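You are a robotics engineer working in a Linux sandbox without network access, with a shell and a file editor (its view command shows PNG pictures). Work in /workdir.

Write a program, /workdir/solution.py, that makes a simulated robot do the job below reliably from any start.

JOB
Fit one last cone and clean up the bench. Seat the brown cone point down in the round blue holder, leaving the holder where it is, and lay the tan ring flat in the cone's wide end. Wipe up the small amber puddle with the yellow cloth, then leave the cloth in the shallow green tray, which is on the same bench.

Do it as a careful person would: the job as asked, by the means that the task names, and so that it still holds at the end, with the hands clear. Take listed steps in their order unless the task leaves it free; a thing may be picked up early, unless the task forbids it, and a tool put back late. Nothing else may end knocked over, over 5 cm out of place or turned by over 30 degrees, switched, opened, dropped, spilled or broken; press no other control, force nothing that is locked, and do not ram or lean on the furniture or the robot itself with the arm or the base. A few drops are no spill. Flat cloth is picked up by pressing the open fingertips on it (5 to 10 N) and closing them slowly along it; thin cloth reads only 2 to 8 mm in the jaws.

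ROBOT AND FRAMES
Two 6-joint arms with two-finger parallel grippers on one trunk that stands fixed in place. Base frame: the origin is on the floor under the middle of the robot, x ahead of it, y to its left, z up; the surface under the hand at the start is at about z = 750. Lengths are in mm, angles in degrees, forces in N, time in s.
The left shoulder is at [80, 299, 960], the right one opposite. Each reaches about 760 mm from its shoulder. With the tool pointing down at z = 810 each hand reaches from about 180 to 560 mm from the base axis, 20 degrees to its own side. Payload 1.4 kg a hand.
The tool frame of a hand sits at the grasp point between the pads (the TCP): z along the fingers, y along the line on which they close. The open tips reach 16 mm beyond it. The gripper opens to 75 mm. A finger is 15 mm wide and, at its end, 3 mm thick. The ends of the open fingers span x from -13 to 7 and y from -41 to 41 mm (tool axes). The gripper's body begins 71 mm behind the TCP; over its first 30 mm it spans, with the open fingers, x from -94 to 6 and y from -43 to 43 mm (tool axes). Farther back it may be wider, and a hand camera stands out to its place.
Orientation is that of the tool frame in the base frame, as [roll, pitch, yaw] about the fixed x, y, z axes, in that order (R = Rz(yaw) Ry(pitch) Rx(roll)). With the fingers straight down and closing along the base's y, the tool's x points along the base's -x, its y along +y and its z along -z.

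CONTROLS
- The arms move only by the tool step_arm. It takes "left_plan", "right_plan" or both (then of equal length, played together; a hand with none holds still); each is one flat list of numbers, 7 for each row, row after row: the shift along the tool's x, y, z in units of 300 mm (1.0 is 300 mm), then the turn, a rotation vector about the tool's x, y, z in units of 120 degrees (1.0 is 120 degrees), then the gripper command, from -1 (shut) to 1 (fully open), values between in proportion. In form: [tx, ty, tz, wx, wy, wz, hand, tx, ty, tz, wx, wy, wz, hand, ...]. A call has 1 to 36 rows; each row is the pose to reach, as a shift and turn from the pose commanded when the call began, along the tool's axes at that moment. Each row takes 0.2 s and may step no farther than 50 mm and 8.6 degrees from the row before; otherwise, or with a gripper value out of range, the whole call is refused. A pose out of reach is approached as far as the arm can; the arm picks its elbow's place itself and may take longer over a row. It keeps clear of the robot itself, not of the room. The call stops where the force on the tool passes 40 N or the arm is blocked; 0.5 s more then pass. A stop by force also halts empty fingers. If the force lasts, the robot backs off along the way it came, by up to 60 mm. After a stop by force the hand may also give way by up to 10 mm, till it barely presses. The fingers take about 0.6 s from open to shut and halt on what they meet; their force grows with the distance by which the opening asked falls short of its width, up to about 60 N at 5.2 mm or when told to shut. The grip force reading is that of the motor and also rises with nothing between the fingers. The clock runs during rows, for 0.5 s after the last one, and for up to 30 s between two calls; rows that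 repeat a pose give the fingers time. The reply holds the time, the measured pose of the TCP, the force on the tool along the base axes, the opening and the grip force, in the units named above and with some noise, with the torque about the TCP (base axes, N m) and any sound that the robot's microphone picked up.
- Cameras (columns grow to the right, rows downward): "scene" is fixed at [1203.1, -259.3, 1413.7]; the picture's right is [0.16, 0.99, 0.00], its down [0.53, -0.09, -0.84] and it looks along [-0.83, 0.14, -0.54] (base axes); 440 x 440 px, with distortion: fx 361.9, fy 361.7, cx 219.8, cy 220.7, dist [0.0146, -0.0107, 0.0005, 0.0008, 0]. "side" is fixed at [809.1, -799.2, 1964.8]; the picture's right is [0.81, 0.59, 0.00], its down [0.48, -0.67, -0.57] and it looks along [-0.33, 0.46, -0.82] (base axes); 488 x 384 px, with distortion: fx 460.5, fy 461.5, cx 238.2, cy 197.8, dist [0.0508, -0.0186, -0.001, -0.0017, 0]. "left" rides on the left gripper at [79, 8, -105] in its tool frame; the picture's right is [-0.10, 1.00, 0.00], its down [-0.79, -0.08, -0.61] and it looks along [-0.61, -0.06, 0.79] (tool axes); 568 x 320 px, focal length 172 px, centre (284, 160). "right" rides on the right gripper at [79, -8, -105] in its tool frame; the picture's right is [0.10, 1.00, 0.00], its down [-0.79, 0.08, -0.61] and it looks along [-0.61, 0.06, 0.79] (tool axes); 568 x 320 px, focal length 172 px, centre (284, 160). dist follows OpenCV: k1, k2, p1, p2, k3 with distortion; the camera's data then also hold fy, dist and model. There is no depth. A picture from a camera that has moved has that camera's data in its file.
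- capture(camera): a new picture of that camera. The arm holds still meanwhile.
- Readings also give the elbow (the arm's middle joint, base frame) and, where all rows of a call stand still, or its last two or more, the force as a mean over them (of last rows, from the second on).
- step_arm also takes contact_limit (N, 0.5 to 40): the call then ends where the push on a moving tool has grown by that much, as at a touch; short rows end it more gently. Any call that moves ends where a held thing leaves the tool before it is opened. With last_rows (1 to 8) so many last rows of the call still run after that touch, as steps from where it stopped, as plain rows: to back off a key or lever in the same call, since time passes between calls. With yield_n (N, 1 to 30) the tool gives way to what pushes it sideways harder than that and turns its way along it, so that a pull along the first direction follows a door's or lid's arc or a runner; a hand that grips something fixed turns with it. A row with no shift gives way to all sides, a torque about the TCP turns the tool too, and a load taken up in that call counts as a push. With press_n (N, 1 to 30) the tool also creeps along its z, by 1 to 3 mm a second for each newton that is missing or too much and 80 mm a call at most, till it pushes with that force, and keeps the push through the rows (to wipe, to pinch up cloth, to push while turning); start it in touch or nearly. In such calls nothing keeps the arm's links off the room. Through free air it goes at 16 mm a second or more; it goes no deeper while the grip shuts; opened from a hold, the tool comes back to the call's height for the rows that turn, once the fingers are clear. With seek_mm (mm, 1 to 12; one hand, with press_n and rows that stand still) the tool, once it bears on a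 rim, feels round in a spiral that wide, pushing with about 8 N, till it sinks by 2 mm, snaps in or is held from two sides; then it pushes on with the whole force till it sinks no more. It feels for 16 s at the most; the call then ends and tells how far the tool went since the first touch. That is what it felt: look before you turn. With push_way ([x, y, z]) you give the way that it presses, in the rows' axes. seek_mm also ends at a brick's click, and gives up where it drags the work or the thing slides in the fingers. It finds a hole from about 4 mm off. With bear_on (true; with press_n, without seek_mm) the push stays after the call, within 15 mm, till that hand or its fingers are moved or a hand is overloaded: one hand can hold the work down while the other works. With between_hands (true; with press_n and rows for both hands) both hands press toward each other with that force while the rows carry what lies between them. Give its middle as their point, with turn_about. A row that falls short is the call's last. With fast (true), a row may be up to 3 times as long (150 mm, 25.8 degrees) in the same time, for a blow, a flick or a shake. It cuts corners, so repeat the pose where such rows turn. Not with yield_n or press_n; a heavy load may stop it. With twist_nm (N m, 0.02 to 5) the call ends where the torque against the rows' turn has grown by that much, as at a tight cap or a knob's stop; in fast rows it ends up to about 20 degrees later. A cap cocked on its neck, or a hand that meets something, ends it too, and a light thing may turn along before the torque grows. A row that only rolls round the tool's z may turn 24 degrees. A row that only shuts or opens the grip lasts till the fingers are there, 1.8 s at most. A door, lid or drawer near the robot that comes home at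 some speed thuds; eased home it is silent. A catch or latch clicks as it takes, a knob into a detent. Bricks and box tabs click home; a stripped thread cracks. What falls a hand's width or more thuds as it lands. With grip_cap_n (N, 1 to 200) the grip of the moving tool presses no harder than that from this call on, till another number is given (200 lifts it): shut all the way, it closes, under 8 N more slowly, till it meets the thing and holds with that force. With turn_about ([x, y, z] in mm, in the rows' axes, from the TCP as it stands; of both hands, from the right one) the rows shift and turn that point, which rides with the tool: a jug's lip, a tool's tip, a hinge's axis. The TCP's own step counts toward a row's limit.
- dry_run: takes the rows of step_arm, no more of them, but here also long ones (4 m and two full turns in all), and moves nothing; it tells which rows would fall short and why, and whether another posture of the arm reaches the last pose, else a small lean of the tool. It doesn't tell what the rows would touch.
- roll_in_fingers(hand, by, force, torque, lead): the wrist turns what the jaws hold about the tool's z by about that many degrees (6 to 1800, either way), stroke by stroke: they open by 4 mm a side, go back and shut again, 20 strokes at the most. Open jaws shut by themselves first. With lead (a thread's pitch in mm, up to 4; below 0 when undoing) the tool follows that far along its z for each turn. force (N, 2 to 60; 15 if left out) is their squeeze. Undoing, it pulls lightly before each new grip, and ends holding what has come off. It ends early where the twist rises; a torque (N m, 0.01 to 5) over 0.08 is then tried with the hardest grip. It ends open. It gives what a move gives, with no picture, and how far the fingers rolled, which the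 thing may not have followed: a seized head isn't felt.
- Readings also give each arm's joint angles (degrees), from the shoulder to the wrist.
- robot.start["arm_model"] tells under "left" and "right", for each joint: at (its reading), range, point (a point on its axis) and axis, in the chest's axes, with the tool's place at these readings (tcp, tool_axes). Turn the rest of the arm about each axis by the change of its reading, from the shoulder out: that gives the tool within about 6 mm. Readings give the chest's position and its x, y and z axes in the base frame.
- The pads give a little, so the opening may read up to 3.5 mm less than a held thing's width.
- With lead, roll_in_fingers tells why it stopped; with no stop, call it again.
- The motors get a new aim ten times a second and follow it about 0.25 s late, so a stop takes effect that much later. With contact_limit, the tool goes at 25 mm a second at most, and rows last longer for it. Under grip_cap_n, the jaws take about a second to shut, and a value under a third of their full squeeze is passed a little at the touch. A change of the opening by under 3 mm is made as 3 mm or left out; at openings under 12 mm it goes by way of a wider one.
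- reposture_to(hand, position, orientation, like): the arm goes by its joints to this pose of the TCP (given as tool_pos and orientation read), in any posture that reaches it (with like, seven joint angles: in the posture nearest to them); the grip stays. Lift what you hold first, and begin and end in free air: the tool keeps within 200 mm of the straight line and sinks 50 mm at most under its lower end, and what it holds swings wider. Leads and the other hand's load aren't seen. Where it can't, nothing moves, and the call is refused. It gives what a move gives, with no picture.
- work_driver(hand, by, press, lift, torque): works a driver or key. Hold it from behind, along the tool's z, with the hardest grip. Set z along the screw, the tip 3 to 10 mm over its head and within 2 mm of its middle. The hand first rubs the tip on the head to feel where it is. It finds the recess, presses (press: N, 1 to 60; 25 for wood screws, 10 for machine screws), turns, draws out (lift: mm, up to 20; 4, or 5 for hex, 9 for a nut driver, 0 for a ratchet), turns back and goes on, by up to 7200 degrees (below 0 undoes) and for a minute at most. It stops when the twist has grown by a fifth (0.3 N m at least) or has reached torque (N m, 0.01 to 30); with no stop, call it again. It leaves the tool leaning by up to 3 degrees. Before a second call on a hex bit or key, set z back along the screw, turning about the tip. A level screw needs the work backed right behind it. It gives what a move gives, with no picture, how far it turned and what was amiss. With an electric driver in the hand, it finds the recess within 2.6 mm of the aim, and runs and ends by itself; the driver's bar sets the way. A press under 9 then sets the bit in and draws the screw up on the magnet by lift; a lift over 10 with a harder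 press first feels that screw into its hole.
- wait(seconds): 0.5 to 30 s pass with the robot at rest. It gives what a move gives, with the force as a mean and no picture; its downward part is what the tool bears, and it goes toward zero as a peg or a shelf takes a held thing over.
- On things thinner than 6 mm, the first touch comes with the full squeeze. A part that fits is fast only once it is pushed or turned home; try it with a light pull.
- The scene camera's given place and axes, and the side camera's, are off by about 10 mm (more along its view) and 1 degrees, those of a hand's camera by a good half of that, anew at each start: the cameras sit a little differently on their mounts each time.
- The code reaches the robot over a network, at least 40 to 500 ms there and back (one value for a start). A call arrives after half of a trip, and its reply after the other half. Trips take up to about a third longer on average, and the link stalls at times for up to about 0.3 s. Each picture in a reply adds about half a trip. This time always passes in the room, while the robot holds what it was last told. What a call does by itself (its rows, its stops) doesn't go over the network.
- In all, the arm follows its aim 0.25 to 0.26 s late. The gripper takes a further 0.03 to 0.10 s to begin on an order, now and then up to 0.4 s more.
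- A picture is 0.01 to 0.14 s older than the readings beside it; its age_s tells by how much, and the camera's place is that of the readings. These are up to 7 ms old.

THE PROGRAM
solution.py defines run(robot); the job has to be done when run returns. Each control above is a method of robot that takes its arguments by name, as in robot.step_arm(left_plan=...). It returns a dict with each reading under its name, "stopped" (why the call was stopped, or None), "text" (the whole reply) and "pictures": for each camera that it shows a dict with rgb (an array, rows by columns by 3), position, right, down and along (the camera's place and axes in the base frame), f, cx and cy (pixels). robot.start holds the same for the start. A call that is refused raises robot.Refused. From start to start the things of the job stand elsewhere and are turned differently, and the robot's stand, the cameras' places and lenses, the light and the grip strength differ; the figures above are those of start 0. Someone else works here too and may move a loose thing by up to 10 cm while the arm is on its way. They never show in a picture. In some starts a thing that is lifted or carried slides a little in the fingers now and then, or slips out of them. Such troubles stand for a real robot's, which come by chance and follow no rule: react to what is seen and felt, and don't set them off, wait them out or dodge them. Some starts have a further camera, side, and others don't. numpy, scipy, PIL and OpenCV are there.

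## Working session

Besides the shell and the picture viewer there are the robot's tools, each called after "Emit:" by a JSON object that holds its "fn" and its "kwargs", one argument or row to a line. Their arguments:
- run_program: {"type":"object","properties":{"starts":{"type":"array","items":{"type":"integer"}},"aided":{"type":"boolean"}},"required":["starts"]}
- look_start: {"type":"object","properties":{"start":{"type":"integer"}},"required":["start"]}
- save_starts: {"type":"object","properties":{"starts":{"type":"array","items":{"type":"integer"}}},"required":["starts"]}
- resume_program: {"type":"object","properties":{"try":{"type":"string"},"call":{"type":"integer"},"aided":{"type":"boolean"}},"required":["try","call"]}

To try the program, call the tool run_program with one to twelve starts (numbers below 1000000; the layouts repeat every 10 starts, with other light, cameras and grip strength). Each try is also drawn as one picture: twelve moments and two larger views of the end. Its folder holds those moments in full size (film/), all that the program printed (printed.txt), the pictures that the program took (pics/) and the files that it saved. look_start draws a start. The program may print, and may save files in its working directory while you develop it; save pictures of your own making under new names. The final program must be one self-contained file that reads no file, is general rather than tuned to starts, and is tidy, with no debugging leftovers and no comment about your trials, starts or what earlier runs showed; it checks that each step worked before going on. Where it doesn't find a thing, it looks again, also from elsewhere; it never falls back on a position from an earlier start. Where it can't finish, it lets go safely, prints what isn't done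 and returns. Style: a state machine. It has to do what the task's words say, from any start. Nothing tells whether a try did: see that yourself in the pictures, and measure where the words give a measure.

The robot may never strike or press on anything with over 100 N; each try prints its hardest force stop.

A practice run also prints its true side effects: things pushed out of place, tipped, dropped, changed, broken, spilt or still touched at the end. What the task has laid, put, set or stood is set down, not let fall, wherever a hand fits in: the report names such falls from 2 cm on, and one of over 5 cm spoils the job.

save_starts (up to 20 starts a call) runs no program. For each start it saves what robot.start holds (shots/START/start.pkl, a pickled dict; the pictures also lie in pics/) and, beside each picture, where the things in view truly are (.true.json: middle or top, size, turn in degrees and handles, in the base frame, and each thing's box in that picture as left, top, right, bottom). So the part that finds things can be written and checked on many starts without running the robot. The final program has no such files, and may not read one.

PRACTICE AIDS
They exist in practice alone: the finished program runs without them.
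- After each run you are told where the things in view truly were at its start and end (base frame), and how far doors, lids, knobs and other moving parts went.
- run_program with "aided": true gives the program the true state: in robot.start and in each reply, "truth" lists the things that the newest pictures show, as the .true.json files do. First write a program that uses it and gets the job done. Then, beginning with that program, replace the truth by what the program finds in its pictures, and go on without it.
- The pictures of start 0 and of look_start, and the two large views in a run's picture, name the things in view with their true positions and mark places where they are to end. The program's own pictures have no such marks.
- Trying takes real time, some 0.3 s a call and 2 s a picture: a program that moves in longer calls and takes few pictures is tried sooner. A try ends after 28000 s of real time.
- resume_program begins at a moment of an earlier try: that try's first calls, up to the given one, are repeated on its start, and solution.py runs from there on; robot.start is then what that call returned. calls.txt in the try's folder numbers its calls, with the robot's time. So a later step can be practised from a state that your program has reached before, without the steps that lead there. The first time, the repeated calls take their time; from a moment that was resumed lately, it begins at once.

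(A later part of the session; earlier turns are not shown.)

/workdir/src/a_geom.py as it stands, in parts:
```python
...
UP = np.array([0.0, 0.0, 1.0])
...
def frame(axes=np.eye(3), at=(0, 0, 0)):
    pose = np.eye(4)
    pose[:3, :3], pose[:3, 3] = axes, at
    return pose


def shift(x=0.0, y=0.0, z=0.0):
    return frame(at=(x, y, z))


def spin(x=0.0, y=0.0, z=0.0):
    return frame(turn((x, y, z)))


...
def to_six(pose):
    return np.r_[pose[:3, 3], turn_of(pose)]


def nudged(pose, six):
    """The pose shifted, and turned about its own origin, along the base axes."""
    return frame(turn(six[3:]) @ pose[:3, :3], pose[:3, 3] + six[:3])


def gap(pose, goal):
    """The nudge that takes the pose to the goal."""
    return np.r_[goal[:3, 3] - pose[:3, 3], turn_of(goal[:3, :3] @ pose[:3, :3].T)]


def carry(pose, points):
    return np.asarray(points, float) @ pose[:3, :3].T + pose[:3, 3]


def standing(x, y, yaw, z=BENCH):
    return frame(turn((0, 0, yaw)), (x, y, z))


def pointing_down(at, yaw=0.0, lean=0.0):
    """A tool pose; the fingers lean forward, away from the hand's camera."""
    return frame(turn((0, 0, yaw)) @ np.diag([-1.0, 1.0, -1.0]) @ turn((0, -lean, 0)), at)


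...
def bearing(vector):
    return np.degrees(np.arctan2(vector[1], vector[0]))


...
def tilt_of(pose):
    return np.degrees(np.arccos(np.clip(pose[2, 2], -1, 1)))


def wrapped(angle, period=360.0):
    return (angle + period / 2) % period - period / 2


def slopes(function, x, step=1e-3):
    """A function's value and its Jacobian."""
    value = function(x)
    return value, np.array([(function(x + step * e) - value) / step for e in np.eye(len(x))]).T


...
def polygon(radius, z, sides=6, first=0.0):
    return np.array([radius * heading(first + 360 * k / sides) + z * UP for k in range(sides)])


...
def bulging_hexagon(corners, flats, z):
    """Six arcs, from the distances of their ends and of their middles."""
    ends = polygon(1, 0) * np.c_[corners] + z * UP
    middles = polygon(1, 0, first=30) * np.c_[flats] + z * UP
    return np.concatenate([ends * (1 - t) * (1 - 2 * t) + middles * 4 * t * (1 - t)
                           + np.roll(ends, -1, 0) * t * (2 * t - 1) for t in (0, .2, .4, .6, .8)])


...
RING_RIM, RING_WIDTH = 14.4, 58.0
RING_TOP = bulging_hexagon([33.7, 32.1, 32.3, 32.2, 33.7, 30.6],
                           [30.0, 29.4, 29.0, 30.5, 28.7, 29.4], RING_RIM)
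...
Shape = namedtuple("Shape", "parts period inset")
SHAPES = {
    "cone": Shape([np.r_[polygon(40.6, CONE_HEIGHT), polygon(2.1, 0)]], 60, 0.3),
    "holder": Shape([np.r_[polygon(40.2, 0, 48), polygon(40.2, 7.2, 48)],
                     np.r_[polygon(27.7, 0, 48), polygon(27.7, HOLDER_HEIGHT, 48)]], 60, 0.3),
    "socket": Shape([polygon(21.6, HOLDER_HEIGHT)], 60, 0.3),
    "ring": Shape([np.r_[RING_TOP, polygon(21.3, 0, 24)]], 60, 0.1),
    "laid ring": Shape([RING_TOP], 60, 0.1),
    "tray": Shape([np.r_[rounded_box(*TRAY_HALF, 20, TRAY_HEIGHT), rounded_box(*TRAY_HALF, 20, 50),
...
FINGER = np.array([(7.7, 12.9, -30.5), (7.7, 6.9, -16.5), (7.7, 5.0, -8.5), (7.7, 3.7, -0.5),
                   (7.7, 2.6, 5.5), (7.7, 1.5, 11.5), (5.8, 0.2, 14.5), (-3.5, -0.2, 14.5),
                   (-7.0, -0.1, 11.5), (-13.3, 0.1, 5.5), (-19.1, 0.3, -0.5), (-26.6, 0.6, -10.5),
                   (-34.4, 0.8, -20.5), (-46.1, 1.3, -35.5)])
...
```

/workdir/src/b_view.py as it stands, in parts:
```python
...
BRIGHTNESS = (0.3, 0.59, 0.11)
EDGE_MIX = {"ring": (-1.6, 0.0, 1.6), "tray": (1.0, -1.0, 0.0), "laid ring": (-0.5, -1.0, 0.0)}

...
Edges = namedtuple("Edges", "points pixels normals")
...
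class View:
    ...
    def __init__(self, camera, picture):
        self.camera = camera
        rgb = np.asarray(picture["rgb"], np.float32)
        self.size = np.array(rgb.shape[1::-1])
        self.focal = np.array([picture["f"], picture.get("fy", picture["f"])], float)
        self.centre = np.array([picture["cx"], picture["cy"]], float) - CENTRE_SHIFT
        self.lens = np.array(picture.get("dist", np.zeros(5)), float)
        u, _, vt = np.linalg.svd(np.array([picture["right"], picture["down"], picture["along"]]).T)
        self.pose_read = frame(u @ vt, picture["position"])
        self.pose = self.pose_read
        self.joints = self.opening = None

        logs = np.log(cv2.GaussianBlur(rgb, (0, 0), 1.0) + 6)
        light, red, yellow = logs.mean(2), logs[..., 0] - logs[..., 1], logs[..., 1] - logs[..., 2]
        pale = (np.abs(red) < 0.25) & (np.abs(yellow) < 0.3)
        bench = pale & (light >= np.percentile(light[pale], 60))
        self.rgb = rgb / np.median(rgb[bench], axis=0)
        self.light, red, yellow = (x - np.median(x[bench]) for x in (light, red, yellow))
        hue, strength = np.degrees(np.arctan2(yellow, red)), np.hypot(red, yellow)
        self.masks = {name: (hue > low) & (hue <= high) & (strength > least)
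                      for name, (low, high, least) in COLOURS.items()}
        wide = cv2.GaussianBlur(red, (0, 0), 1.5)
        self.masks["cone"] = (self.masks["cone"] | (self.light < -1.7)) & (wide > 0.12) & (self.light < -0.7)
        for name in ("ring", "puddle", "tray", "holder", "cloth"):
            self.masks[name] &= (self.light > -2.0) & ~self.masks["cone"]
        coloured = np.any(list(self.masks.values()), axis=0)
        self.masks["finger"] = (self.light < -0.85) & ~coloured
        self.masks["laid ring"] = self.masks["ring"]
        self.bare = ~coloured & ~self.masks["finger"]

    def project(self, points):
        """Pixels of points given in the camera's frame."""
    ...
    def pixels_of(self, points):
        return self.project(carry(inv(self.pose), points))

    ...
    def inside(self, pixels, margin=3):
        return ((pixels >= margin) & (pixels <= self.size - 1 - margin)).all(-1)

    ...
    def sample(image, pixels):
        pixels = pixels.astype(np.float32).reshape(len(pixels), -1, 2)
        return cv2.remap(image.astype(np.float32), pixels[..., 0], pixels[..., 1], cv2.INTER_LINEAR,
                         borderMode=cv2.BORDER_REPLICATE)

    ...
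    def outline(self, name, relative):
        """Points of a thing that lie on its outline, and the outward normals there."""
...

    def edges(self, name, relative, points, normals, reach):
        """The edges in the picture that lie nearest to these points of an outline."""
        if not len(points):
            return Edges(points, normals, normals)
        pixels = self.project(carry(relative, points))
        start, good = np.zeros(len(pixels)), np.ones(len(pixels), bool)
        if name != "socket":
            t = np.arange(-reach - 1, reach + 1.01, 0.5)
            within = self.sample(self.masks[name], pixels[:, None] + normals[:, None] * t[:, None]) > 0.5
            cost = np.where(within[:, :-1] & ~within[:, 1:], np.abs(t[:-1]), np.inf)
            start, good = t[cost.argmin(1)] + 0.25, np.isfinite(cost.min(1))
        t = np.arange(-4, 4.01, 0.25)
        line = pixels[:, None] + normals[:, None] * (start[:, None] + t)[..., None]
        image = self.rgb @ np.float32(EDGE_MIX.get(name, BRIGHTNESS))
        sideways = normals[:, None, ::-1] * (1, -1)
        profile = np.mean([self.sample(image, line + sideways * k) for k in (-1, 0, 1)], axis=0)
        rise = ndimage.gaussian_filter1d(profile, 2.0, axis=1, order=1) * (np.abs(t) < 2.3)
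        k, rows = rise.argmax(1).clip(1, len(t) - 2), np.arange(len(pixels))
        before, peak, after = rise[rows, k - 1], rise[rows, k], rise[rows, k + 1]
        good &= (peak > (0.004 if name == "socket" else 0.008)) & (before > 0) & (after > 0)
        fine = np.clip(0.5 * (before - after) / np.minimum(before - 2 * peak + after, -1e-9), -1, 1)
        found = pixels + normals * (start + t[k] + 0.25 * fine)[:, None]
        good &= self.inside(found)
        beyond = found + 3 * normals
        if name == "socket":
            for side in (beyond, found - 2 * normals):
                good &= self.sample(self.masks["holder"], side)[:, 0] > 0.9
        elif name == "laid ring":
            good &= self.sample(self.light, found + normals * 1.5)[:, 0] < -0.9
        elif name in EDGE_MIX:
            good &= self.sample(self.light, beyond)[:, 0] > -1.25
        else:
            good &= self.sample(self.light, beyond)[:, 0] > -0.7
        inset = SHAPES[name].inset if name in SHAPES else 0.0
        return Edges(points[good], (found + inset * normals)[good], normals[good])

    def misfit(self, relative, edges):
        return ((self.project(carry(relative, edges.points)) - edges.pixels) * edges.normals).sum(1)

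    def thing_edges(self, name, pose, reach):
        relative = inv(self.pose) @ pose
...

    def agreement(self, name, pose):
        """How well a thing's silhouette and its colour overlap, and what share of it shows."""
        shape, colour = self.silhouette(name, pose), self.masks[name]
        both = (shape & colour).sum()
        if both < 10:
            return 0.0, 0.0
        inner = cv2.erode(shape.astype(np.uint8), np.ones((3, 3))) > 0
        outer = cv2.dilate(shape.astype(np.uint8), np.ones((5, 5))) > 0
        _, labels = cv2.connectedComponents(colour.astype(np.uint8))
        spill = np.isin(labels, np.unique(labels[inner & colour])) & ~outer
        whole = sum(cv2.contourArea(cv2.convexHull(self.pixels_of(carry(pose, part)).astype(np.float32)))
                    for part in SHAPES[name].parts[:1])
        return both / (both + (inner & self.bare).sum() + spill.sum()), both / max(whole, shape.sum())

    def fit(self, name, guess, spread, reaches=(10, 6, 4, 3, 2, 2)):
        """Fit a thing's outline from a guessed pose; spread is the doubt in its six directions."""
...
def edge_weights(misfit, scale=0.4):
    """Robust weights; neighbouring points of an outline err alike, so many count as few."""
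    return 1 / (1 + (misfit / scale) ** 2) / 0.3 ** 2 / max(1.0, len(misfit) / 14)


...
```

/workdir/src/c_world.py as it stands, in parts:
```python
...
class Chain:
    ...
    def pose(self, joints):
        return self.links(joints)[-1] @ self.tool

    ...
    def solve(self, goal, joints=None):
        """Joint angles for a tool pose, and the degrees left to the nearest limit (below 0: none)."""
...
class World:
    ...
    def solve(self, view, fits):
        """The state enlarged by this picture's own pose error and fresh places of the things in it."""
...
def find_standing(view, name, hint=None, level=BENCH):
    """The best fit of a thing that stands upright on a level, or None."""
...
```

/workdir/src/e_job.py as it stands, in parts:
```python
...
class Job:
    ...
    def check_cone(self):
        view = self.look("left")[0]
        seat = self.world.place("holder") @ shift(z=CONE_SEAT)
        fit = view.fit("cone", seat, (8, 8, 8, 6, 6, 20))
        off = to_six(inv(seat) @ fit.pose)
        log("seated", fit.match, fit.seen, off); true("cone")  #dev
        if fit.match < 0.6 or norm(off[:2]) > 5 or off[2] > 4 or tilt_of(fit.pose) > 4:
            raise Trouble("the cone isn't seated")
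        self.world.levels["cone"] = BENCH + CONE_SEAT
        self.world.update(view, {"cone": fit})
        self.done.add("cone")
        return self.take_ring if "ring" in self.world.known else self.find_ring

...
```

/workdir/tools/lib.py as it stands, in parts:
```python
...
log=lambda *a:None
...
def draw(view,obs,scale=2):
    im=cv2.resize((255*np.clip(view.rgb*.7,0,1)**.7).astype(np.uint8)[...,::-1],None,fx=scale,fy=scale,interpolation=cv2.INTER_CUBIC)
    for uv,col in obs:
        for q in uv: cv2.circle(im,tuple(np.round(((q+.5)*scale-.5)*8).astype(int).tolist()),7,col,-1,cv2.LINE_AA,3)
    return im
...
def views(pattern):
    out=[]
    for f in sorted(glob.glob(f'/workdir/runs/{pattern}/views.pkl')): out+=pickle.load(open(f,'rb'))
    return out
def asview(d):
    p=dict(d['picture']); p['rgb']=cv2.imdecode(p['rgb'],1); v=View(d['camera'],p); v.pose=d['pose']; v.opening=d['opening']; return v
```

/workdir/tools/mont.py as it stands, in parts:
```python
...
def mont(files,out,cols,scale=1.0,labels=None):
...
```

View /workdir/view/m.png

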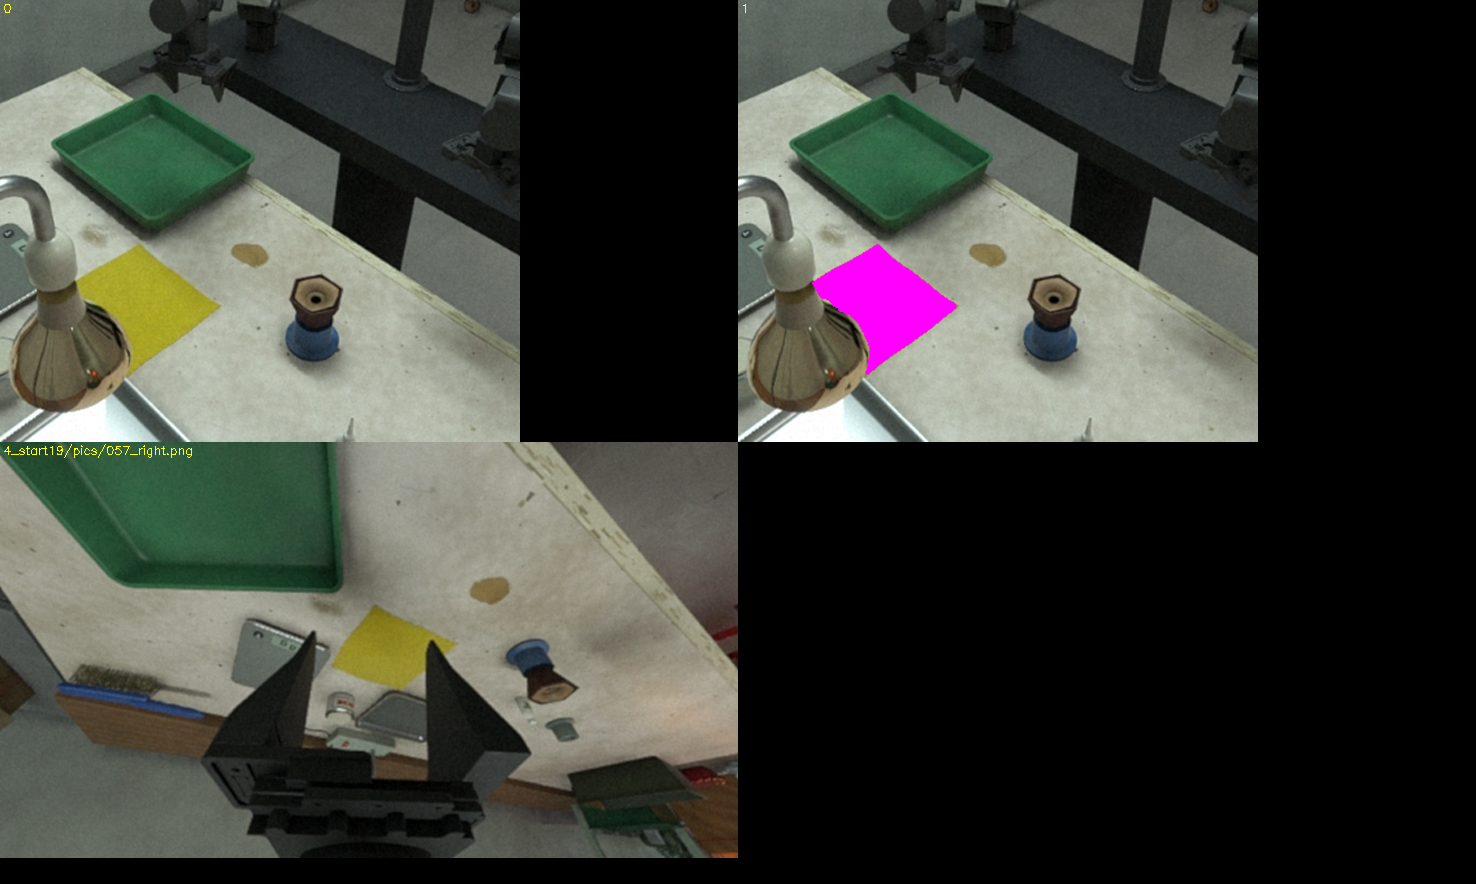

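```bash
cd /workdir && cp -r src src_v1 && python3 - <<'E'
s=open('src/b_view.py').read()
old=s[s.index("    def edges("):s.index("    def misfit(")]
new='''    def edges(self, name, relative, points, normals, reach):
        """The edges in the picture that lie nearest to these points of an outline."""
        if not len(points):
            return Edges(points, normals, normals)
        pixels = self.project(carry(relative, points))
        start, good = np.zeros(len(pixels)), np.ones(len(pixels), bool)
        if name != "socket":
            t = np.arange(-reach - 1, reach + 1.01, 0.5)
            within = self.sample(self.masks[name], pixels[:, None] + normals[:, None] * t[:, None]) > 0.5
            cost = np.where(within[:, :-1] & ~within[:, 1:], np.abs(t[:-1]), np.inf)
            start, good = t[cost.argmin(1)] + 0.25, np.isfinite(cost.min(1))
        t = np.arange(-4, 4.01, 0.25)
        line = pixels[:, None] + normals[:, None] * (start[:, None] + t)[..., None]
        sideways = normals[:, None, ::-1] * (1, -1)
        colours = np.mean([self.sample(self.rgb, line + sideways * k) for k in (-1, 0, 1)], axis=0)
        if name in EDGE_MIX:
            profile = colours @ EDGE_MIX[name]
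        else:
            contrast = colours[:, t > 2].mean(1) - colours[:, t < -2].mean(1)
            profile = (colours * contrast[:, None]).sum(2) / np.maximum(norm(contrast, axis=1), 1e-6)[:, None]
        rise = ndimage.gaussian_filter1d(profile, 2.0, axis=1, order=1) * (np.abs(t) < 2.3)
        k, rows = rise.argmax(1).clip(1, len(t) - 2), np.arange(len(pixels))
        before, peak, after = rise[rows, k - 1], rise[rows, k], rise[rows, k + 1]
        good &= (peak > (0.004 if name == "socket" else 0.008)) & (before > 0) & (after > 0)
        fine = np.clip(0.5 * (before - after) / np.minimum(before - 2 * peak + after, -1e-9), -1, 1)
        found = pixels + normals * (start + t[k] + 0.25 * fine)[:, None]
        good &= self.inside(found)
        beyond = found + 3 * normals
        if name == "socket":
            for side in (beyond, found - 2 * normals):
                good &= self.sample(self.masks["holder"], side)[:, 0] > 0.9
        elif name == "laid ring":
            good &= self.sample(self.light, found + normals * 1.5)[:, 0] < -0.9
        elif name == "held ring":
            good &= self.sample(self.fingers, beyond)[:, 0] < 0.1
        else:
            good &= self.sample(self.light, beyond)[:, 0] > (-1.25 if name in ("ring", "tray") else -0.7)
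        inset = SHAPES[name].inset if name in SHAPES else 0.0
        return Edges(points[good], (found + inset * normals)[good], normals[good])

'''
s=s.replace(old,new)
s=s.replace('''EDGE_MIX = {"ring": (-1.6, 0.0, 1.6), "tray": (1.0, -1.0, 0.0), "laid ring": (-0.5, -1.0, 0.0)}''','''EDGE_MIX = {"ring": (-1.6, 0.0, 1.6), "tray": (1.0, -1.0, 0.0), "laid ring": (-0.5, -1.0, 0.0),
            **dict.fromkeys(("cone", "holder", "socket", "finger"), BRIGHTNESS)}''')
s=s.replace('''        self.masks["laid ring"] = self.masks["ring"]''','''        self.masks["held ring"] = self.masks["laid ring"] = self.masks["ring"]''')
s=s.replace('''        self.joints = self.opening = None
''','''        self.joints = self.opening = self.fingers = None
''')
s=s.replace('''    def agreement(''','''    def mark_fingers(self, relative):
        """Note which pixels the fingers cover; relative is the tool's pose in the camera's frame."""
        self.fingers = np.zeros(self.light.shape, np.uint8)
        for side in (1, -1):
            pixels = self.project(carry(relative, (FINGER + (0, self.opening / 2, 0)) * (1, side, 1)))
            cv2.fillPoly(self.fingers, [np.round(pixels).astype(np.int32)], 1)
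        self.fingers = cv2.dilate(self.fingers, np.ones((7, 7)))

    def agreement(''')
open('src/b_view.py','w').write(s)
s=open('src/a_geom.py').read()
s=s.replace('''    "laid ring": Shape(''','''    "held ring": Shape([np.r_[RING_TOP, polygon(21.3, 0, 24)]], 60, 0.1),
    "laid ring": Shape(''')
open('src/a_geom.py','w').write(s)
E
cat > /tmp/r5.py <<'E'
exec(open('/workdir/tools/lib.py').read())
sys.path.insert(0,'/workdir/tools'); from mont import mont
A=views('014_*'); ims=[]
import re
for run in sorted({d['run'] for d in A}):
    V=[d for d in A if d['run']==run and d['state']=='lay_ring']
    L=[l for l in open(f'/workdir/runs/{run}/log.txt') if 'held ring' in l]
    for d,l in zip(V,L):
        v=asview(d); v.mark_fingers(inv(v.pose)@d['left']); t=d['truth']['tan ring']
        tool=d['left']; lean=np.degrees(np.arctan2(-tool[2,0],-tool[2,2])); lean=15 if lean<20 else 25
        guess=tool@inv(pointing_down(RING_RIM*UP,0,lean)@shift(x=.5,z=-10)); guess=guess@spin(z=30)
        guess=min((guess@spin(z=a) for a in range(0,360,30)),key=lambda p:abs(wrapped(bearing(p[:,0])-t['yaw'])))
        f=v.fit('held ring',guess,(6,6,6,6,6,6),(8,5,3,2,2))
        c=carry(f.pose,(0,0,8)); h=d['truth'].get('cone holder')
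        print(run[9:],d['k'],f'm {f.match:.2f} s {f.seen:.2f} n {len(f.edges.points)}','chg',to_six(inv(tool)@f.pose@inv(guess)@tool@shift(z=10))-[0,0,10,0,0,0],'nom z',round(carry(guess,(0,0,8))[2]-t['centre'][2],1),'fit z',round(c[2]-t['centre'][2],1),'tilt',round(tilt_of(f.pose),1),t['tilt'],'yaw',round(wrapped(bearing(f.pose[:,0])-t['yaw']),1))
        im=draw(v,[(f.edges.pixels,(0,0,255)),(v.pixels_of(carry(f.pose,f.edges.points)),(0,255,0))],3)[270:600,690:1020] if len(f.edges.points) else np.zeros((330,330,3),np.uint8)
        ims.append(im)
mont(ims[:15],'/workdir/view/m.png',5,0.9)
E
python3 /tmp/r5.py
```

```text
11 109 m 0.63 s 0.37 n 66 chg [-0.23 -0.46  1.81 -0.2   2.08  1.17] nom z 1.1 fit z -0.4 tilt 1.7 0 yaw -0.1
11 111 m 0.72 s 0.60 n 45 chg [ 1.38  2.77 -2.1   4.44  2.58 -3.24] nom z 0.2 fit z 1.5 tilt 5.7 1 yaw 2.0
11 117 m 0.68 s 0.47 n 46 chg [  4.63   1.85 -10.57  -4.05  -8.35   4.8 ] nom z 0.4 fit z 8.0 tilt 11.1 1 yaw -2.6
12 29 m 0.64 s 0.35 n 59 chg [-4.8  -2.48  3.16 -2.83 -2.78 -1.02] nom z -1.5 fit z -3.4 tilt 3.4 0 yaw 1.5
12 31 m 0.80 s 0.54 n 44 chg [-5.39 -2.48  0.46  6.58 -8.5  -0.29] nom z -1.8 fit z -0.7 tilt 10.9 1 yaw -1.2
12 36 m 0.70 s 0.51 n 42 chg [-4.21 -3.79  1.68  6.21 -7.75 -3.24] nom z -1.9 fit z -2.3 tilt 10.3 0 yaw 1.7
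13 35 m 0.77 s 0.71 n 60 chg [-2.28 -0.78  1.01 -1.66 -1.86 -0.95] nom z -0.4 fit z -0.8 tilt 2.1 0 yaw 1.1
13 37 m 0.88 s 0.53 n 43 chg [-0.14  1.85  0.78  2.1  -7.99  0.69] nom z 1.7 fit z 1.2 tilt 8.4 3 yaw -1.0
13 40 m 0.87 s 0.59 n 51 chg [-1.05  0.76  2.    0.94 -3.49  0.47] nom z 2.0 fit z 0.4 tilt 3.9 3 yaw -1.3
14 32 m 0.67 s 0.31 n 41 chg [-3.44 -0.13  4.91 -0.17 -0.9  -5.58] nom z -0.8 fit z -3.8 tilt 2.9 1 yaw 5.0
14 34 m 0.82 s 0.59 n 36 chg [-2.25 -1.74  2.99  7.72  1.5  -4.03] nom z -0.8 fit z -2.5 tilt 8.7 1 yaw -0.3
14 39 m 0.80 s 0.46 n 37 chg [ 1.29 -1.45 -5.03  8.61 -4.89 -3.94] nom z 0.1 fit z 4.2 tilt 11.2 1 yaw -1.1
15 31 m 0.73 s 0.36 n 49 chg [ 1.13 -1.11  0.55  2.59 -2.42  1.74] nom z 1.6 fit z 0.8 tilt 3.5 0 yaw -1.9
15 33 m 0.86 s 0.55 n 42 chg [ 4.07  1.98 -4.44 -1.33 -3.79  1.24] nom z 1.7 fit z 4.9 tilt 4.8 1 yaw -0.5
15 41 m 0.90 s 0.60 n 47 chg [ 3.41 -0.57  1.2   0.04  1.44  1.18] nom z 3.0 fit z 1.0 tilt 1.0 1 yaw 0.0
16 29 m 0.76 s 0.66 n 64 chg [-1.96 -0.47  1.36 -1.53 -2.08 -0.54] nom z -0.7 fit z -1.4 tilt 2.2 0 yaw 1.5
16 31 m 0.83 s 0.48 n 47 chg [-1.49 -0.78  0.21  5.63 -7.15 -2.21] nom z -0.3 fit z 0.1 tilt 9.2 1 yaw 1.7
16 34 m 0.73 s 0.52 n 46 chg [-3.4  -1.44  2.33 -1.68 -2.97 -1.2 ] nom z -0.0 fit z -1.4 tilt 3.4 0 yaw 2.0
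17 28 m 0.66 s 0.50 n 49 chg [  0.29   0.87  -1.13 -11.16   1.82   6.43] nom z 1.4 fit z 2.4 tilt 13.2 0 yaw -2.3
17 30 m 0.74 s 0.60 n 42 chg [-0.81  0.57  2.03  0.24  0.23 -1.19] nom z 0.9 fit z -0.6 tilt 0.6 0 yaw -0.7
17 33 m 0.80 s 0.53 n 38 chg [ 1.22  0.45 -2.7  -9.17 -2.48  6.09] nom z 1.1 fit z 3.2 tilt 11.7 0 yaw -3.8
18 38 m 0.77 s 0.78 n 68 chg [-1.84 -0.54 -1.45 -1.39 -2.35 -1.2 ] nom z -2.4 fit z -0.5 tilt 2.7 0 yaw 1.6
18 40 m 0.91 s 0.52 n 45 chg [-0.76 -0.84 -3.67  7.21 -6.95  0.  ] nom z -2.1 fit z 1.8 tilt 10.1 1 yaw -1.5
18 43 m 0.83 s 0.55 n 40 chg [-1.38 -4.16 -3.53  4.35 -3.53 -7.45] nom z -3.3 fit z 0.6 tilt 7.2 0 yaw 6.7
19 34 m 0.64 s 0.30 n 38 chg [-3.25 -1.16 -0.54 -1.92  2.26  0.76] nom z 0.5 fit z 2.3 tilt 2.9 1 yaw -1.1
19 36 m 0.80 s 0.43 n 35 chg [-2.54  0.26 -2.25  5.61 -2.95 -3.15] nom z -0.0 fit z 3.2 tilt 7.0 1 yaw -0.7
19 39 m 0.66 s 0.31 n 44 chg [  2.65   1.   -15.05   2.54 -16.18   2.05] nom z -0.2 fit z 12.7 tilt 16.2 1 yaw -5.3
20 32 m 0.77 s 0.45 n 69 chg [-2.65  0.34  2.71  0.35 -3.69 -0.17] nom z -0.9 fit z -2.8 tilt 3.3 0 yaw 1.0
20 34 m 0.86 s 0.55 n 56 chg [-1.81  1.82  3.29  0.1  -4.05  2.54] nom z -0.4 fit z -3.0 tilt 4.0 1 yaw -2.1
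20 38 m 0.85 s 0.55 n 65 chg [-1.82 -0.33  1.52  0.14 -2.85  0.48] nom z -0.9 fit z -1.9 tilt 2.2 1 yaw 0.4
21 30 m 0.73 s 0.36 n 43 chg [ 1.36 -1.79 -1.54  2.16 -2.74 -1.58] nom z 0.8 fit z 2.0 tilt 3.1 1 yaw -0.4
21 32 m 0.92 s 0.59 n 45 chg [ 0.94  1.14 -2.32  3.27 -2.23 -1.32] nom z -0.2 fit z 1.8 tilt 3.9 1 yaw -1.0
21 35 m 0.92 s 0.60 n 54 chg [ 1.22  0.25 -0.82  0.73 -1.97 -1.85] nom z -0.5 fit z 0.0 tilt 2.0 0 yaw 0.2
22 31 m 0.68 s 0.36 n 52 chg [-0.19 -0.89  0.96 -0.73 -2.36 -1.54] nom z -0.3 fit z -1.2 tilt 2.1 0 yaw 1.8
22 33 m 0.89 s 0.50 n 44 chg [ 1.27  0.52 -3.3   2.53 -7.21  0.99] nom z -0.9 fit z 2.0 tilt 7.7 0 yaw -2.1
22 37 m 0.82 s 0.56 n 57 chg [ 0.53 -1.1   0.19 -2.02 -2.68 -3.92] nom z -1.2 fit z -1.5 tilt 2.7 0 yaw 4.1
```

View /workdir/view/m.png

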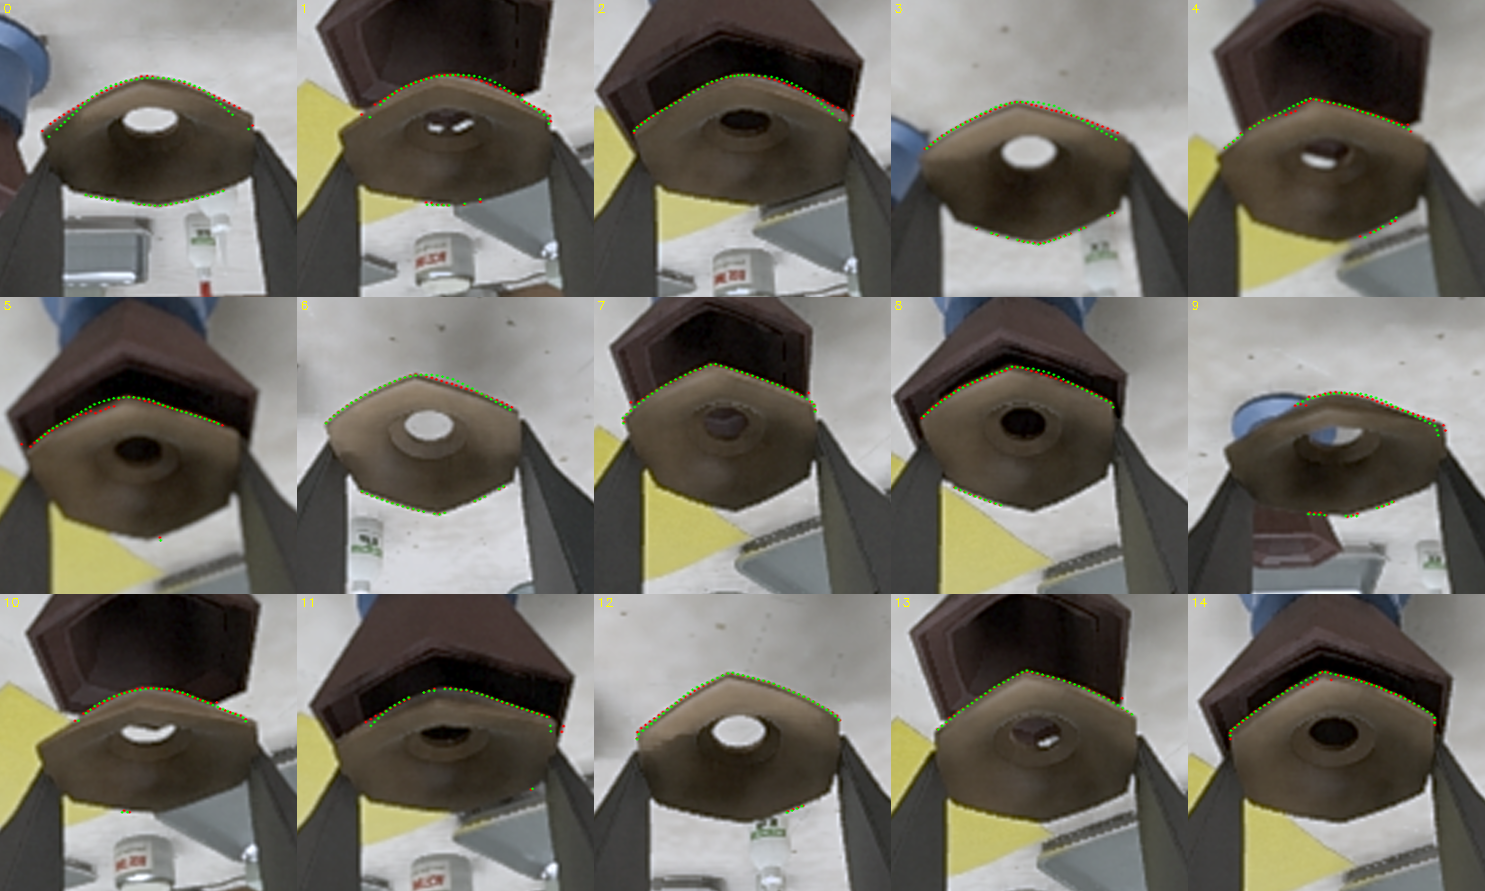

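```bash
cd /workdir && python3 - <<'E'
s=open('src/b_view.py').read()
old=s[s.index("    def mark_fingers("):s.index("    def agreement(")]
new='''    def mark_fingers(self):
        """Note the fingers' pixels, with the pose given in tool axes.  A ring between them is in shade."""
        lines = [self.pixels_of((FINGER + (0, self.opening / 2, 0)) * (1, side, 1)) for side in (1, -1)]
        fingers = cv2.fillPoly(np.zeros(self.light.shape, np.uint8), np.round(lines).astype(np.int32), 1)
        self.fingers = cv2.dilate(fingers, np.ones((7, 7)))
        gap_between = np.round(np.r_[lines[0][8:], lines[1][:7:-1]]).astype(np.int32)
        shaded = (cv2.fillPoly(np.zeros_like(fingers), [gap_between], 1) > 0) & (self.light < -0.85)
        self.masks["held ring"] = self.masks["ring"] | shaded

'''
s=s.replace(old,new)
s=s.replace('''self.masks["held ring"] = self.masks["laid ring"] = self.masks["ring"]''','''self.masks["laid ring"] = self.masks["ring"]''')
open('src/b_view.py','w').write(s)
E
cat > /tmp/r5.py <<'E'
exec(open('/workdir/tools/lib.py').read())
sys.path.insert(0,'/workdir/tools'); from mont import mont
A=views('014_*'); ims=[]; rng=np.random.default_rng(0)
for run in sorted({d['run'] for d in A}):
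    V=[d for d in A if d['run']==run and d['state']=='lay_ring']
    for d in V:
        v=asview(d); tool=d['left']; v.pose=inv(tool)@v.pose; v.mark_fingers(); t=d['truth']['tan ring']
        lean=np.degrees(np.arctan2(-tool[2,0],-tool[2,2])); lean=15 if lean<20 else 25
        guess=inv(pointing_down(RING_RIM*UP,0,lean)@shift(x=.5,z=-10))
        guess=min((guess@spin(z=a) for a in range(0,360,30)),key=lambda p:abs(wrapped(bearing((tool@p)[:,0])-t['yaw'])))
        sp=(6,1,6,2,8,2); R=(12,8,5,3,2,2)
        f=v.fit('held ring',guess,sp,R)
        g2=nudged(guess,np.r_[rng.choice([-6,6]),0,rng.choice([-5,5]),0,rng.choice([-8,8]),0]); f2=v.fit('held ring',g2,sp,R)
        P=tool@f.pose; c=carry(P,(0,0,8))
        close=(1/(1+v.misfit(inv(v.pose)@f.pose,f.edges)**2)).mean()
        print(run[9:],d['k'],f'm {f.match:.2f} c {close:.2f} s {f.seen:.2f} n {len(f.edges.points)}','chg',gap(guess@shift(z=14),f.pose@shift(z=14)).round(1),'z',round(carry(tool@guess,(0,0,8))[2]-t['centre'][2],1),round(c[2]-t['centre'][2],1),'tilt',round(tilt_of(P),1),t['tilt'],'yaw',round(wrapped(bearing(P[:,0])-t['yaw']),1),'rep',round(norm(gap(f.pose,f2.pose)),1))
        im=draw(v,[(f.edges.pixels,(0,0,255)),(v.pixels_of(carry(f.pose,f.edges.points)),(0,255,0))],3)[270:600,690:1020] if len(f.edges.points) else np.zeros((330,330,3),np.uint8)
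        ims.append(im)
mont(ims[:10],'/workdir/view/m.png',5,0.9)
E
python3 /tmp/r5.py
```

```text
11 109 m 0.67 c 0.77 s 0.45 n 73 chg [-0.5 -0.5  2.4 -0.5  1.8  0.3] z 1.1 -0.9 tilt 1.3 0 yaw 0.9 rep 0.3
11 111 m 0.62 c 0.82 s 0.73 n 67 chg [-0.4  2.   1.  -0.4  0.7  0.3] z 0.2 -0.5 tilt 0.7 1 yaw 0.9 rep 0.3
11 117 m 0.66 c 0.67 s 0.71 n 70 chg [ 1.7  0.4 -2.8 -5.3 -1.4  3.3] z 0.4 2.2 tilt 6.9 1 yaw -0.3 rep 11.9
12 29 m 0.70 c 0.81 s 0.61 n 72 chg [-4.1 -1.9  2.3 -1.5 -2.6  0.4] z -1.5 -2.7 tilt 2.7 0 yaw -0.2 rep 0.5
12 31 m 0.78 c 0.79 s 0.79 n 69 chg [-3.9 -0.9 -0.8 -0.8 -2.3 -0.6] z -1.8 -0.0 tilt 2.5 1 yaw 0.5 rep 19.6
12 36 m 0.75 c 0.75 s 0.75 n 74 chg [-2.9 -1.4 -0.2 -1.1 -1.9 -0.1] z -1.9 -1.0 tilt 2.2 0 yaw 0.1 rep 0.4
13 35 m 0.80 c 0.87 s 0.83 n 68 chg [-2.2 -0.5  1.1 -1.  -2.1 -0.2] z -0.4 -0.9 tilt 2.1 0 yaw 0.2 rep 0.5
13 37 m 0.90 c 0.91 s 0.74 n 70 chg [-0.5  1.7  3.2 -0.1 -4.8 -0.5] z 1.7 -1.2 tilt 5.1 3 yaw 0.5 rep 0.3
13 40 m 0.89 c 0.90 s 0.75 n 70 chg [-0.7  0.7  1.1  0.6 -2.9  0.2] z 2.0 1.1 tilt 3.2 3 yaw -1.0 rep 0.5
14 32 m 0.50 c 0.75 s 0.47 n 50 chg [-2.2 -0.2  2.8  0.9  0.2 -0.7] z -0.8 -2.4 tilt 1.6 1 yaw 0.0 rep 2.9
14 34 m 0.78 c 0.83 s 0.71 n 66 chg [-1.2  0.   0.9  1.2  0.  -0.5] z -0.8 -1.2 tilt 1.2 1 yaw -0.5 rep 1.4
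14 39 m 0.78 c 0.81 s 0.66 n 55 chg [-2.1 -0.4  2.  -4.6 -8.5  3.9] z 0.1 -0.7 tilt 10.8 1 yaw -1.7 rep 15.8
15 31 m 0.79 c 0.88 s 0.57 n 77 chg [ 1.2 -0.7  1.   0.1 -1.2  0.6] z 1.6 0.3 tilt 1.5 0 yaw -0.2 rep 0.2
15 33 m 0.87 c 0.91 s 0.75 n 77 chg [ 1.8  1.4  1.6  0.3 -1.7  1.2] z 1.7 -0.3 tilt 2.3 1 yaw -0.9 rep 15.8
15 41 m 0.83 c 0.83 s 0.71 n 78 chg [ 2.6 -0.4  0.5  0.1 -0.8  0.5] z 3.0 1.8 tilt 1.4 1 yaw 0.7 rep 30.9
16 29 m 0.77 c 0.84 s 0.79 n 69 chg [-1.8 -0.4  1.  -1.2 -1.9 -0.2] z -0.7 -1.2 tilt 1.9 0 yaw 1.1 rep 33.8
16 31 m 0.83 c 0.83 s 0.69 n 71 chg [-2.1  0.5  2.4 -1.4 -2.6 -0.5] z -0.3 -2.0 tilt 3.3 1 yaw 1.5 rep 1.2
16 34 m 0.79 c 0.79 s 0.71 n 71 chg [-2.3 -1.1  0.5 -1.2 -1.7 -0.1] z -0.0 0.0 tilt 2.1 0 yaw 0.8 rep 0.6
17 28 m 0.51 c 0.65 s 0.66 n 51 chg [ 1.5 -0.4 -1.7  0.8  3.5  0.1] z 1.4 2.2 tilt 3.0 0 yaw -1.9 rep 7.2
17 30 m 0.82 c 0.86 s 0.71 n 64 chg [-0.9  0.5  2.1  0.4  0.1 -0.7] z 0.9 -0.6 tilt 0.5 0 yaw -1.2 rep 0.5
17 33 m 0.70 c 0.72 s 0.69 n 70 chg [ 2.9 -0.7 -4.3 -2.7  3.1  1. ] z 1.1 3.8 tilt 4.5 0 yaw -1.5 rep 0.7
18 38 m 0.80 c 0.86 s 0.88 n 72 chg [-1.9 -0.2 -1.2 -0.7 -2.8 -0.3] z -2.4 -0.8 tilt 2.9 0 yaw 0.6 rep 1.0
18 40 m 0.71 c 0.85 s 0.77 n 74 chg [-1.8  0.3  0.  -0.8 -3.1 -0.8] z -2.1 -1.6 tilt 4.1 1 yaw 0.9 rep 33.6
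18 43 m 0.82 c 0.82 s 0.79 n 77 chg [-1.5 -1.2 -2.6 -1.2 -1.7 -0.8] z -3.3 -0.4 tilt 2.1 0 yaw 1.5 rep 0.3
19 34 m 0.73 c 0.84 s 0.44 n 61 chg [-5.2 -1.3  3.1 -0.7  0.8  0.2] z 0.5 -0.1 tilt 0.9 1 yaw -1.1 rep 0.6
19 36 m 0.82 c 0.85 s 0.69 n 67 chg [-4.2  0.9  2.2  0.4 -0.1 -0.3] z -0.0 -0.3 tilt 0.6 1 yaw -1.2 rep 1.8
19 39 m 0.78 c 0.79 s 0.67 n 71 chg [-4.4 -0.   2.3  0.1  0.4 -0.4] z -0.2 -0.4 tilt 0.6 1 yaw -1.0 rep 2.2
20 32 m 0.79 c 0.87 s 0.65 n 74 chg [-2.1  0.4  1.6  0.2 -3.1  0.3] z -0.9 -1.9 tilt 2.7 0 yaw 0.7 rep 2.5
20 34 m 0.83 c 0.87 s 0.71 n 77 chg [-0.1  1.3  0.   0.1 -1.9  0.7] z -0.4 -0.4 tilt 1.8 1 yaw -0.2 rep 0.2
20 38 m 0.86 c 0.87 s 0.71 n 76 chg [-1.6 -0.4  1.   0.2 -2.5  0.3] z -0.9 -1.5 tilt 1.9 1 yaw 0.5 rep 3.1
21 30 m 0.80 c 0.90 s 0.61 n 71 chg [ 0.7 -1.2  0.2 -0.5 -2.4 -1.4] z 0.8 0.4 tilt 1.4 1 yaw 0.0 rep 1.6
21 32 m 0.88 c 0.93 s 0.75 n 71 chg [ 0.2  1.7 -0.9  0.2 -2.4 -1.4] z -0.2 0.6 tilt 2.5 1 yaw -0.2 rep 0.5
21 35 m 0.93 c 0.94 s 0.73 n 72 chg [ 1.6  0.3 -1.7  0.2 -1.6 -1.5] z -0.5 0.7 tilt 1.4 0 yaw 0.0 rep 0.7
22 31 m 0.77 c 0.87 s 0.58 n 75 chg [-0.3 -0.7  1.2 -0.3 -2.4 -0.3] z -0.3 -1.4 tilt 2.1 0 yaw 0.5 rep 2.2
22 33 m 0.88 c 0.88 s 0.71 n 75 chg [ 0.5  0.3  0.5 -0.2 -2.9 -1. ] z -0.9 -1.6 tilt 3.1 0 yaw 0.3 rep 0.3
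22 37 m 0.85 c 0.85 s 0.70 n 77 chg [ 0.7 -0.6  0.2  0.  -2.5 -0.2] z -1.2 -1.6 tilt 2.3 0 yaw -0.1 rep 1.7
```

View /workdir/view/m.png

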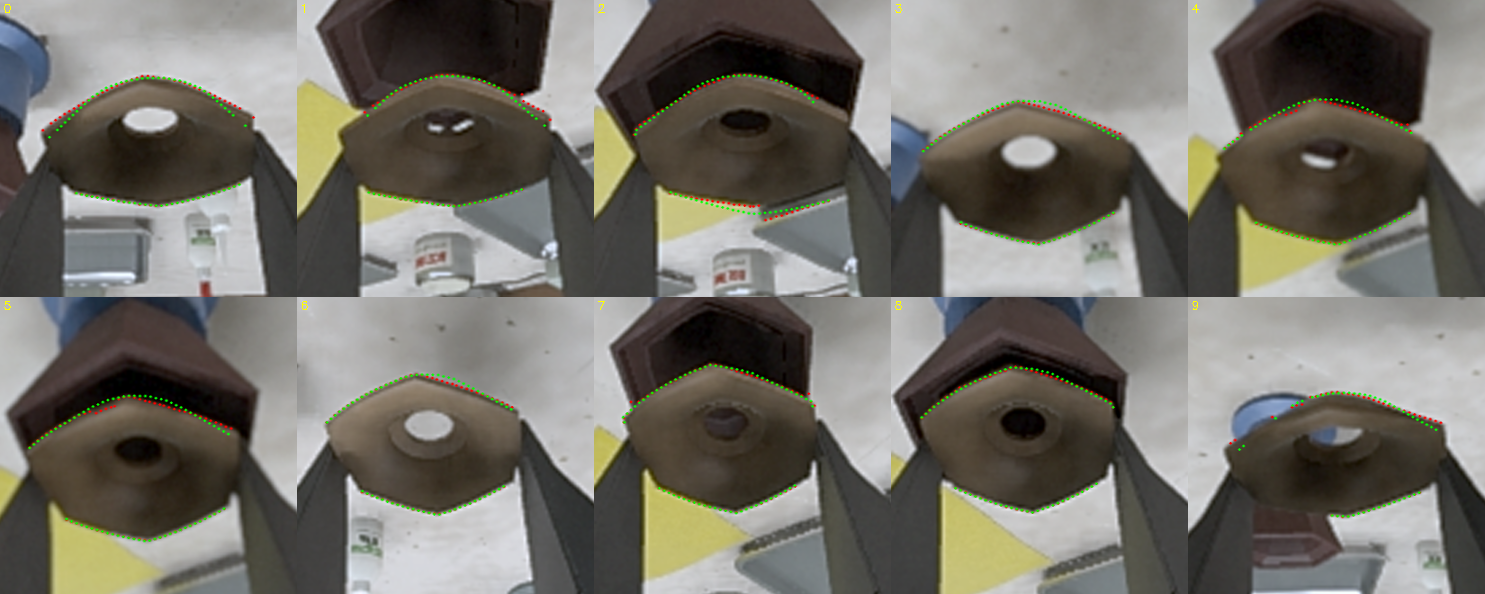

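```bash
cd /workdir && python3 - <<'E'
s=open('src/b_view.py').read()
s=s.replace('''        self.masks["held ring"] = self.masks["ring"] | shaded
''','''        whole = ndimage.binary_closing(self.masks["ring"] | shaded | (self.fingers > 0), np.ones((5, 5)))
        self.masks["held ring"] = ndimage.binary_fill_holes(whole)
''')
open('src/b_view.py','w').write(s)
E
cat > /tmp/r6.py <<'E'
exec(open('/workdir/tools/lib.py').read())
A=views('014_*'); obs=[]; seen={}
for d in A:
    if d['camera']!='left' or 'tan ring' not in d['truth']: continue
    t=d['truth']['tan ring']
    if d['state']=='lay_ring' and t['tilt']<=1:
        v=asview(d); tool=d['left']; P=v.pose; v.pose=inv(tool)@P; v.mark_fingers(); v.pose=P
        c=carry(tool,(-.5,0,10)); g=standing(c[0],c[1],t['yaw'],c[2]-RING_RIM); obs.append(['held ring',v,g,np.zeros(6)])
    elif d['state']=='take_ring':
        seen[d['run']]=seen.get(d['run'],0)+1
        if seen[d['run']]>3: continue
        v=asview(d); f=find_standing(v,'ring'); f=v.fit('ring',standing(*f.pose[:2,3],t['yaw']),(30,30,1,.3,.3,1),(5,3,2,2))
        obs.append(['ring',v,standing(*f.pose[:2,3],t['yaw']),np.zeros(6)])
def model(p):
    return np.r_[bulging_hexagon(p[:6],p[6:12],p[12]),bulging_hexagon([p[13]]*6,[p[14]]*6,0)]
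p=np.r_[33.7,32.1,32.3,32.2,33.7,30.6,30.0,29.4,29.0,30.5,28.7,29.4,14.4,21,19.]
sp=np.array([3,3,1.2,.6,.6,.8])
for it in range(7):
    M=model(p)
    for n in('ring','held ring'): SHAPES[n]=Shape([M],60,.1)
    H=np.diag(1/np.r_[[2.]*12,2,5,5]**2); b=np.zeros(15); res={'ring':[],'held ring':[]}
    for o in obs:
        n,v,g,_=o; f=v.fit(n,g,sp,(6,4,3,2,2)); e=f.edges
        if len(e.points)<20: continue
        rel=inv(v.pose)@f.pose
        # express each point on the nearest model segment
        D=norm(e.points[:,None]-M[None],axis=2); i=D.argmin(1)
        def mis(x):
            M2=model(p+x[:15]); return v.misfit(inv(v.pose)@nudged(f.pose,x[15:]),e._replace(points=e.points+(M2-M)[i]))
        r,J=slopes(mis,np.zeros(21)); w=edge_weights(r,.6); res[n].append(np.percentile(np.abs(r),70))
        G=(J.T*w)@J; h=(J.T*w)@r; six=gap(g,f.pose)
        G[15:,15:]+=np.diag(1/sp**2); h[15:]+=six/sp**2; o[3]=six
        K=G[:15,15:]@inv(G[15:,15:]); H+=G[:15,:15]-K@G[15:,:15]; b+=h[:15]-K@h[15:]
    print(it,p.round(1),{k:np.percentile(a,[50,90]).round(2) for k,a in res.items()})
    p=p-np.linalg.solve(H,b)
for n in('ring','held ring'): a=np.array([o[3] for o in obs if o[0]==n]); print(n,a.mean(0),a.std(0))
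E
python3 /tmp/r6.py
```

```text
0 [33.7 32.1 32.3 32.2 33.7 30.6 30.  29.4 29.  30.5 28.7 29.4 14.4 21.  19. ] {'ring': array([0.21, 0.28]), 'held ring': array([0.22, 0.6 ])}
1 [34.4 32.5 32.6 32.6 34.  31.  30.6 29.6 29.3 30.9 28.9 29.9 13.9 21.5 19.2] {'ring': array([0.21, 0.28]), 'held ring': array([0.2 , 0.52])}
2 [34.6 32.7 32.7 32.6 34.  31.1 30.8 29.6 29.3 30.9 28.9 30.1 13.8 21.4 19. ] {'ring': array([0.22, 0.29]), 'held ring': array([0.2, 0.5])}
3 [34.6 32.7 32.7 32.6 33.9 31.1 30.8 29.6 29.3 30.9 28.9 30.1 13.9 21.  18.6] {'ring': array([0.22, 0.3 ]), 'held ring': array([0.2 , 0.46])}
4 [34.6 32.7 32.6 32.6 33.9 31.1 30.8 29.6 29.3 30.8 28.9 30.1 14.  20.7 18.3] {'ring': array([0.22, 0.28]), 'held ring': array([0.19, 0.43])}
5 [34.6 32.6 32.5 32.6 33.9 31.1 30.8 29.6 29.2 30.8 28.9 30.1 14.2 20.2 17.9] {'ring': array([0.22, 0.27]), 'held ring': array([0.17, 0.38])}
6 [34.5 32.5 32.5 32.6 33.9 31.1 30.8 29.5 29.2 30.8 28.9 30.1 14.3 19.9 17.6] {'ring': array([0.21, 0.27]), 'held ring': array([0.17, 0.34])}
ring [ 0.87  0.16 -0.5   0.04 -0.34  0.16] [0.43 0.25 0.38 0.24 0.35 0.27]
held ring [-1.1   0.67  1.04 -0.19 -0.5  -0.03] [1.72 1.33 1.05 0.42 0.23 0.16]
```

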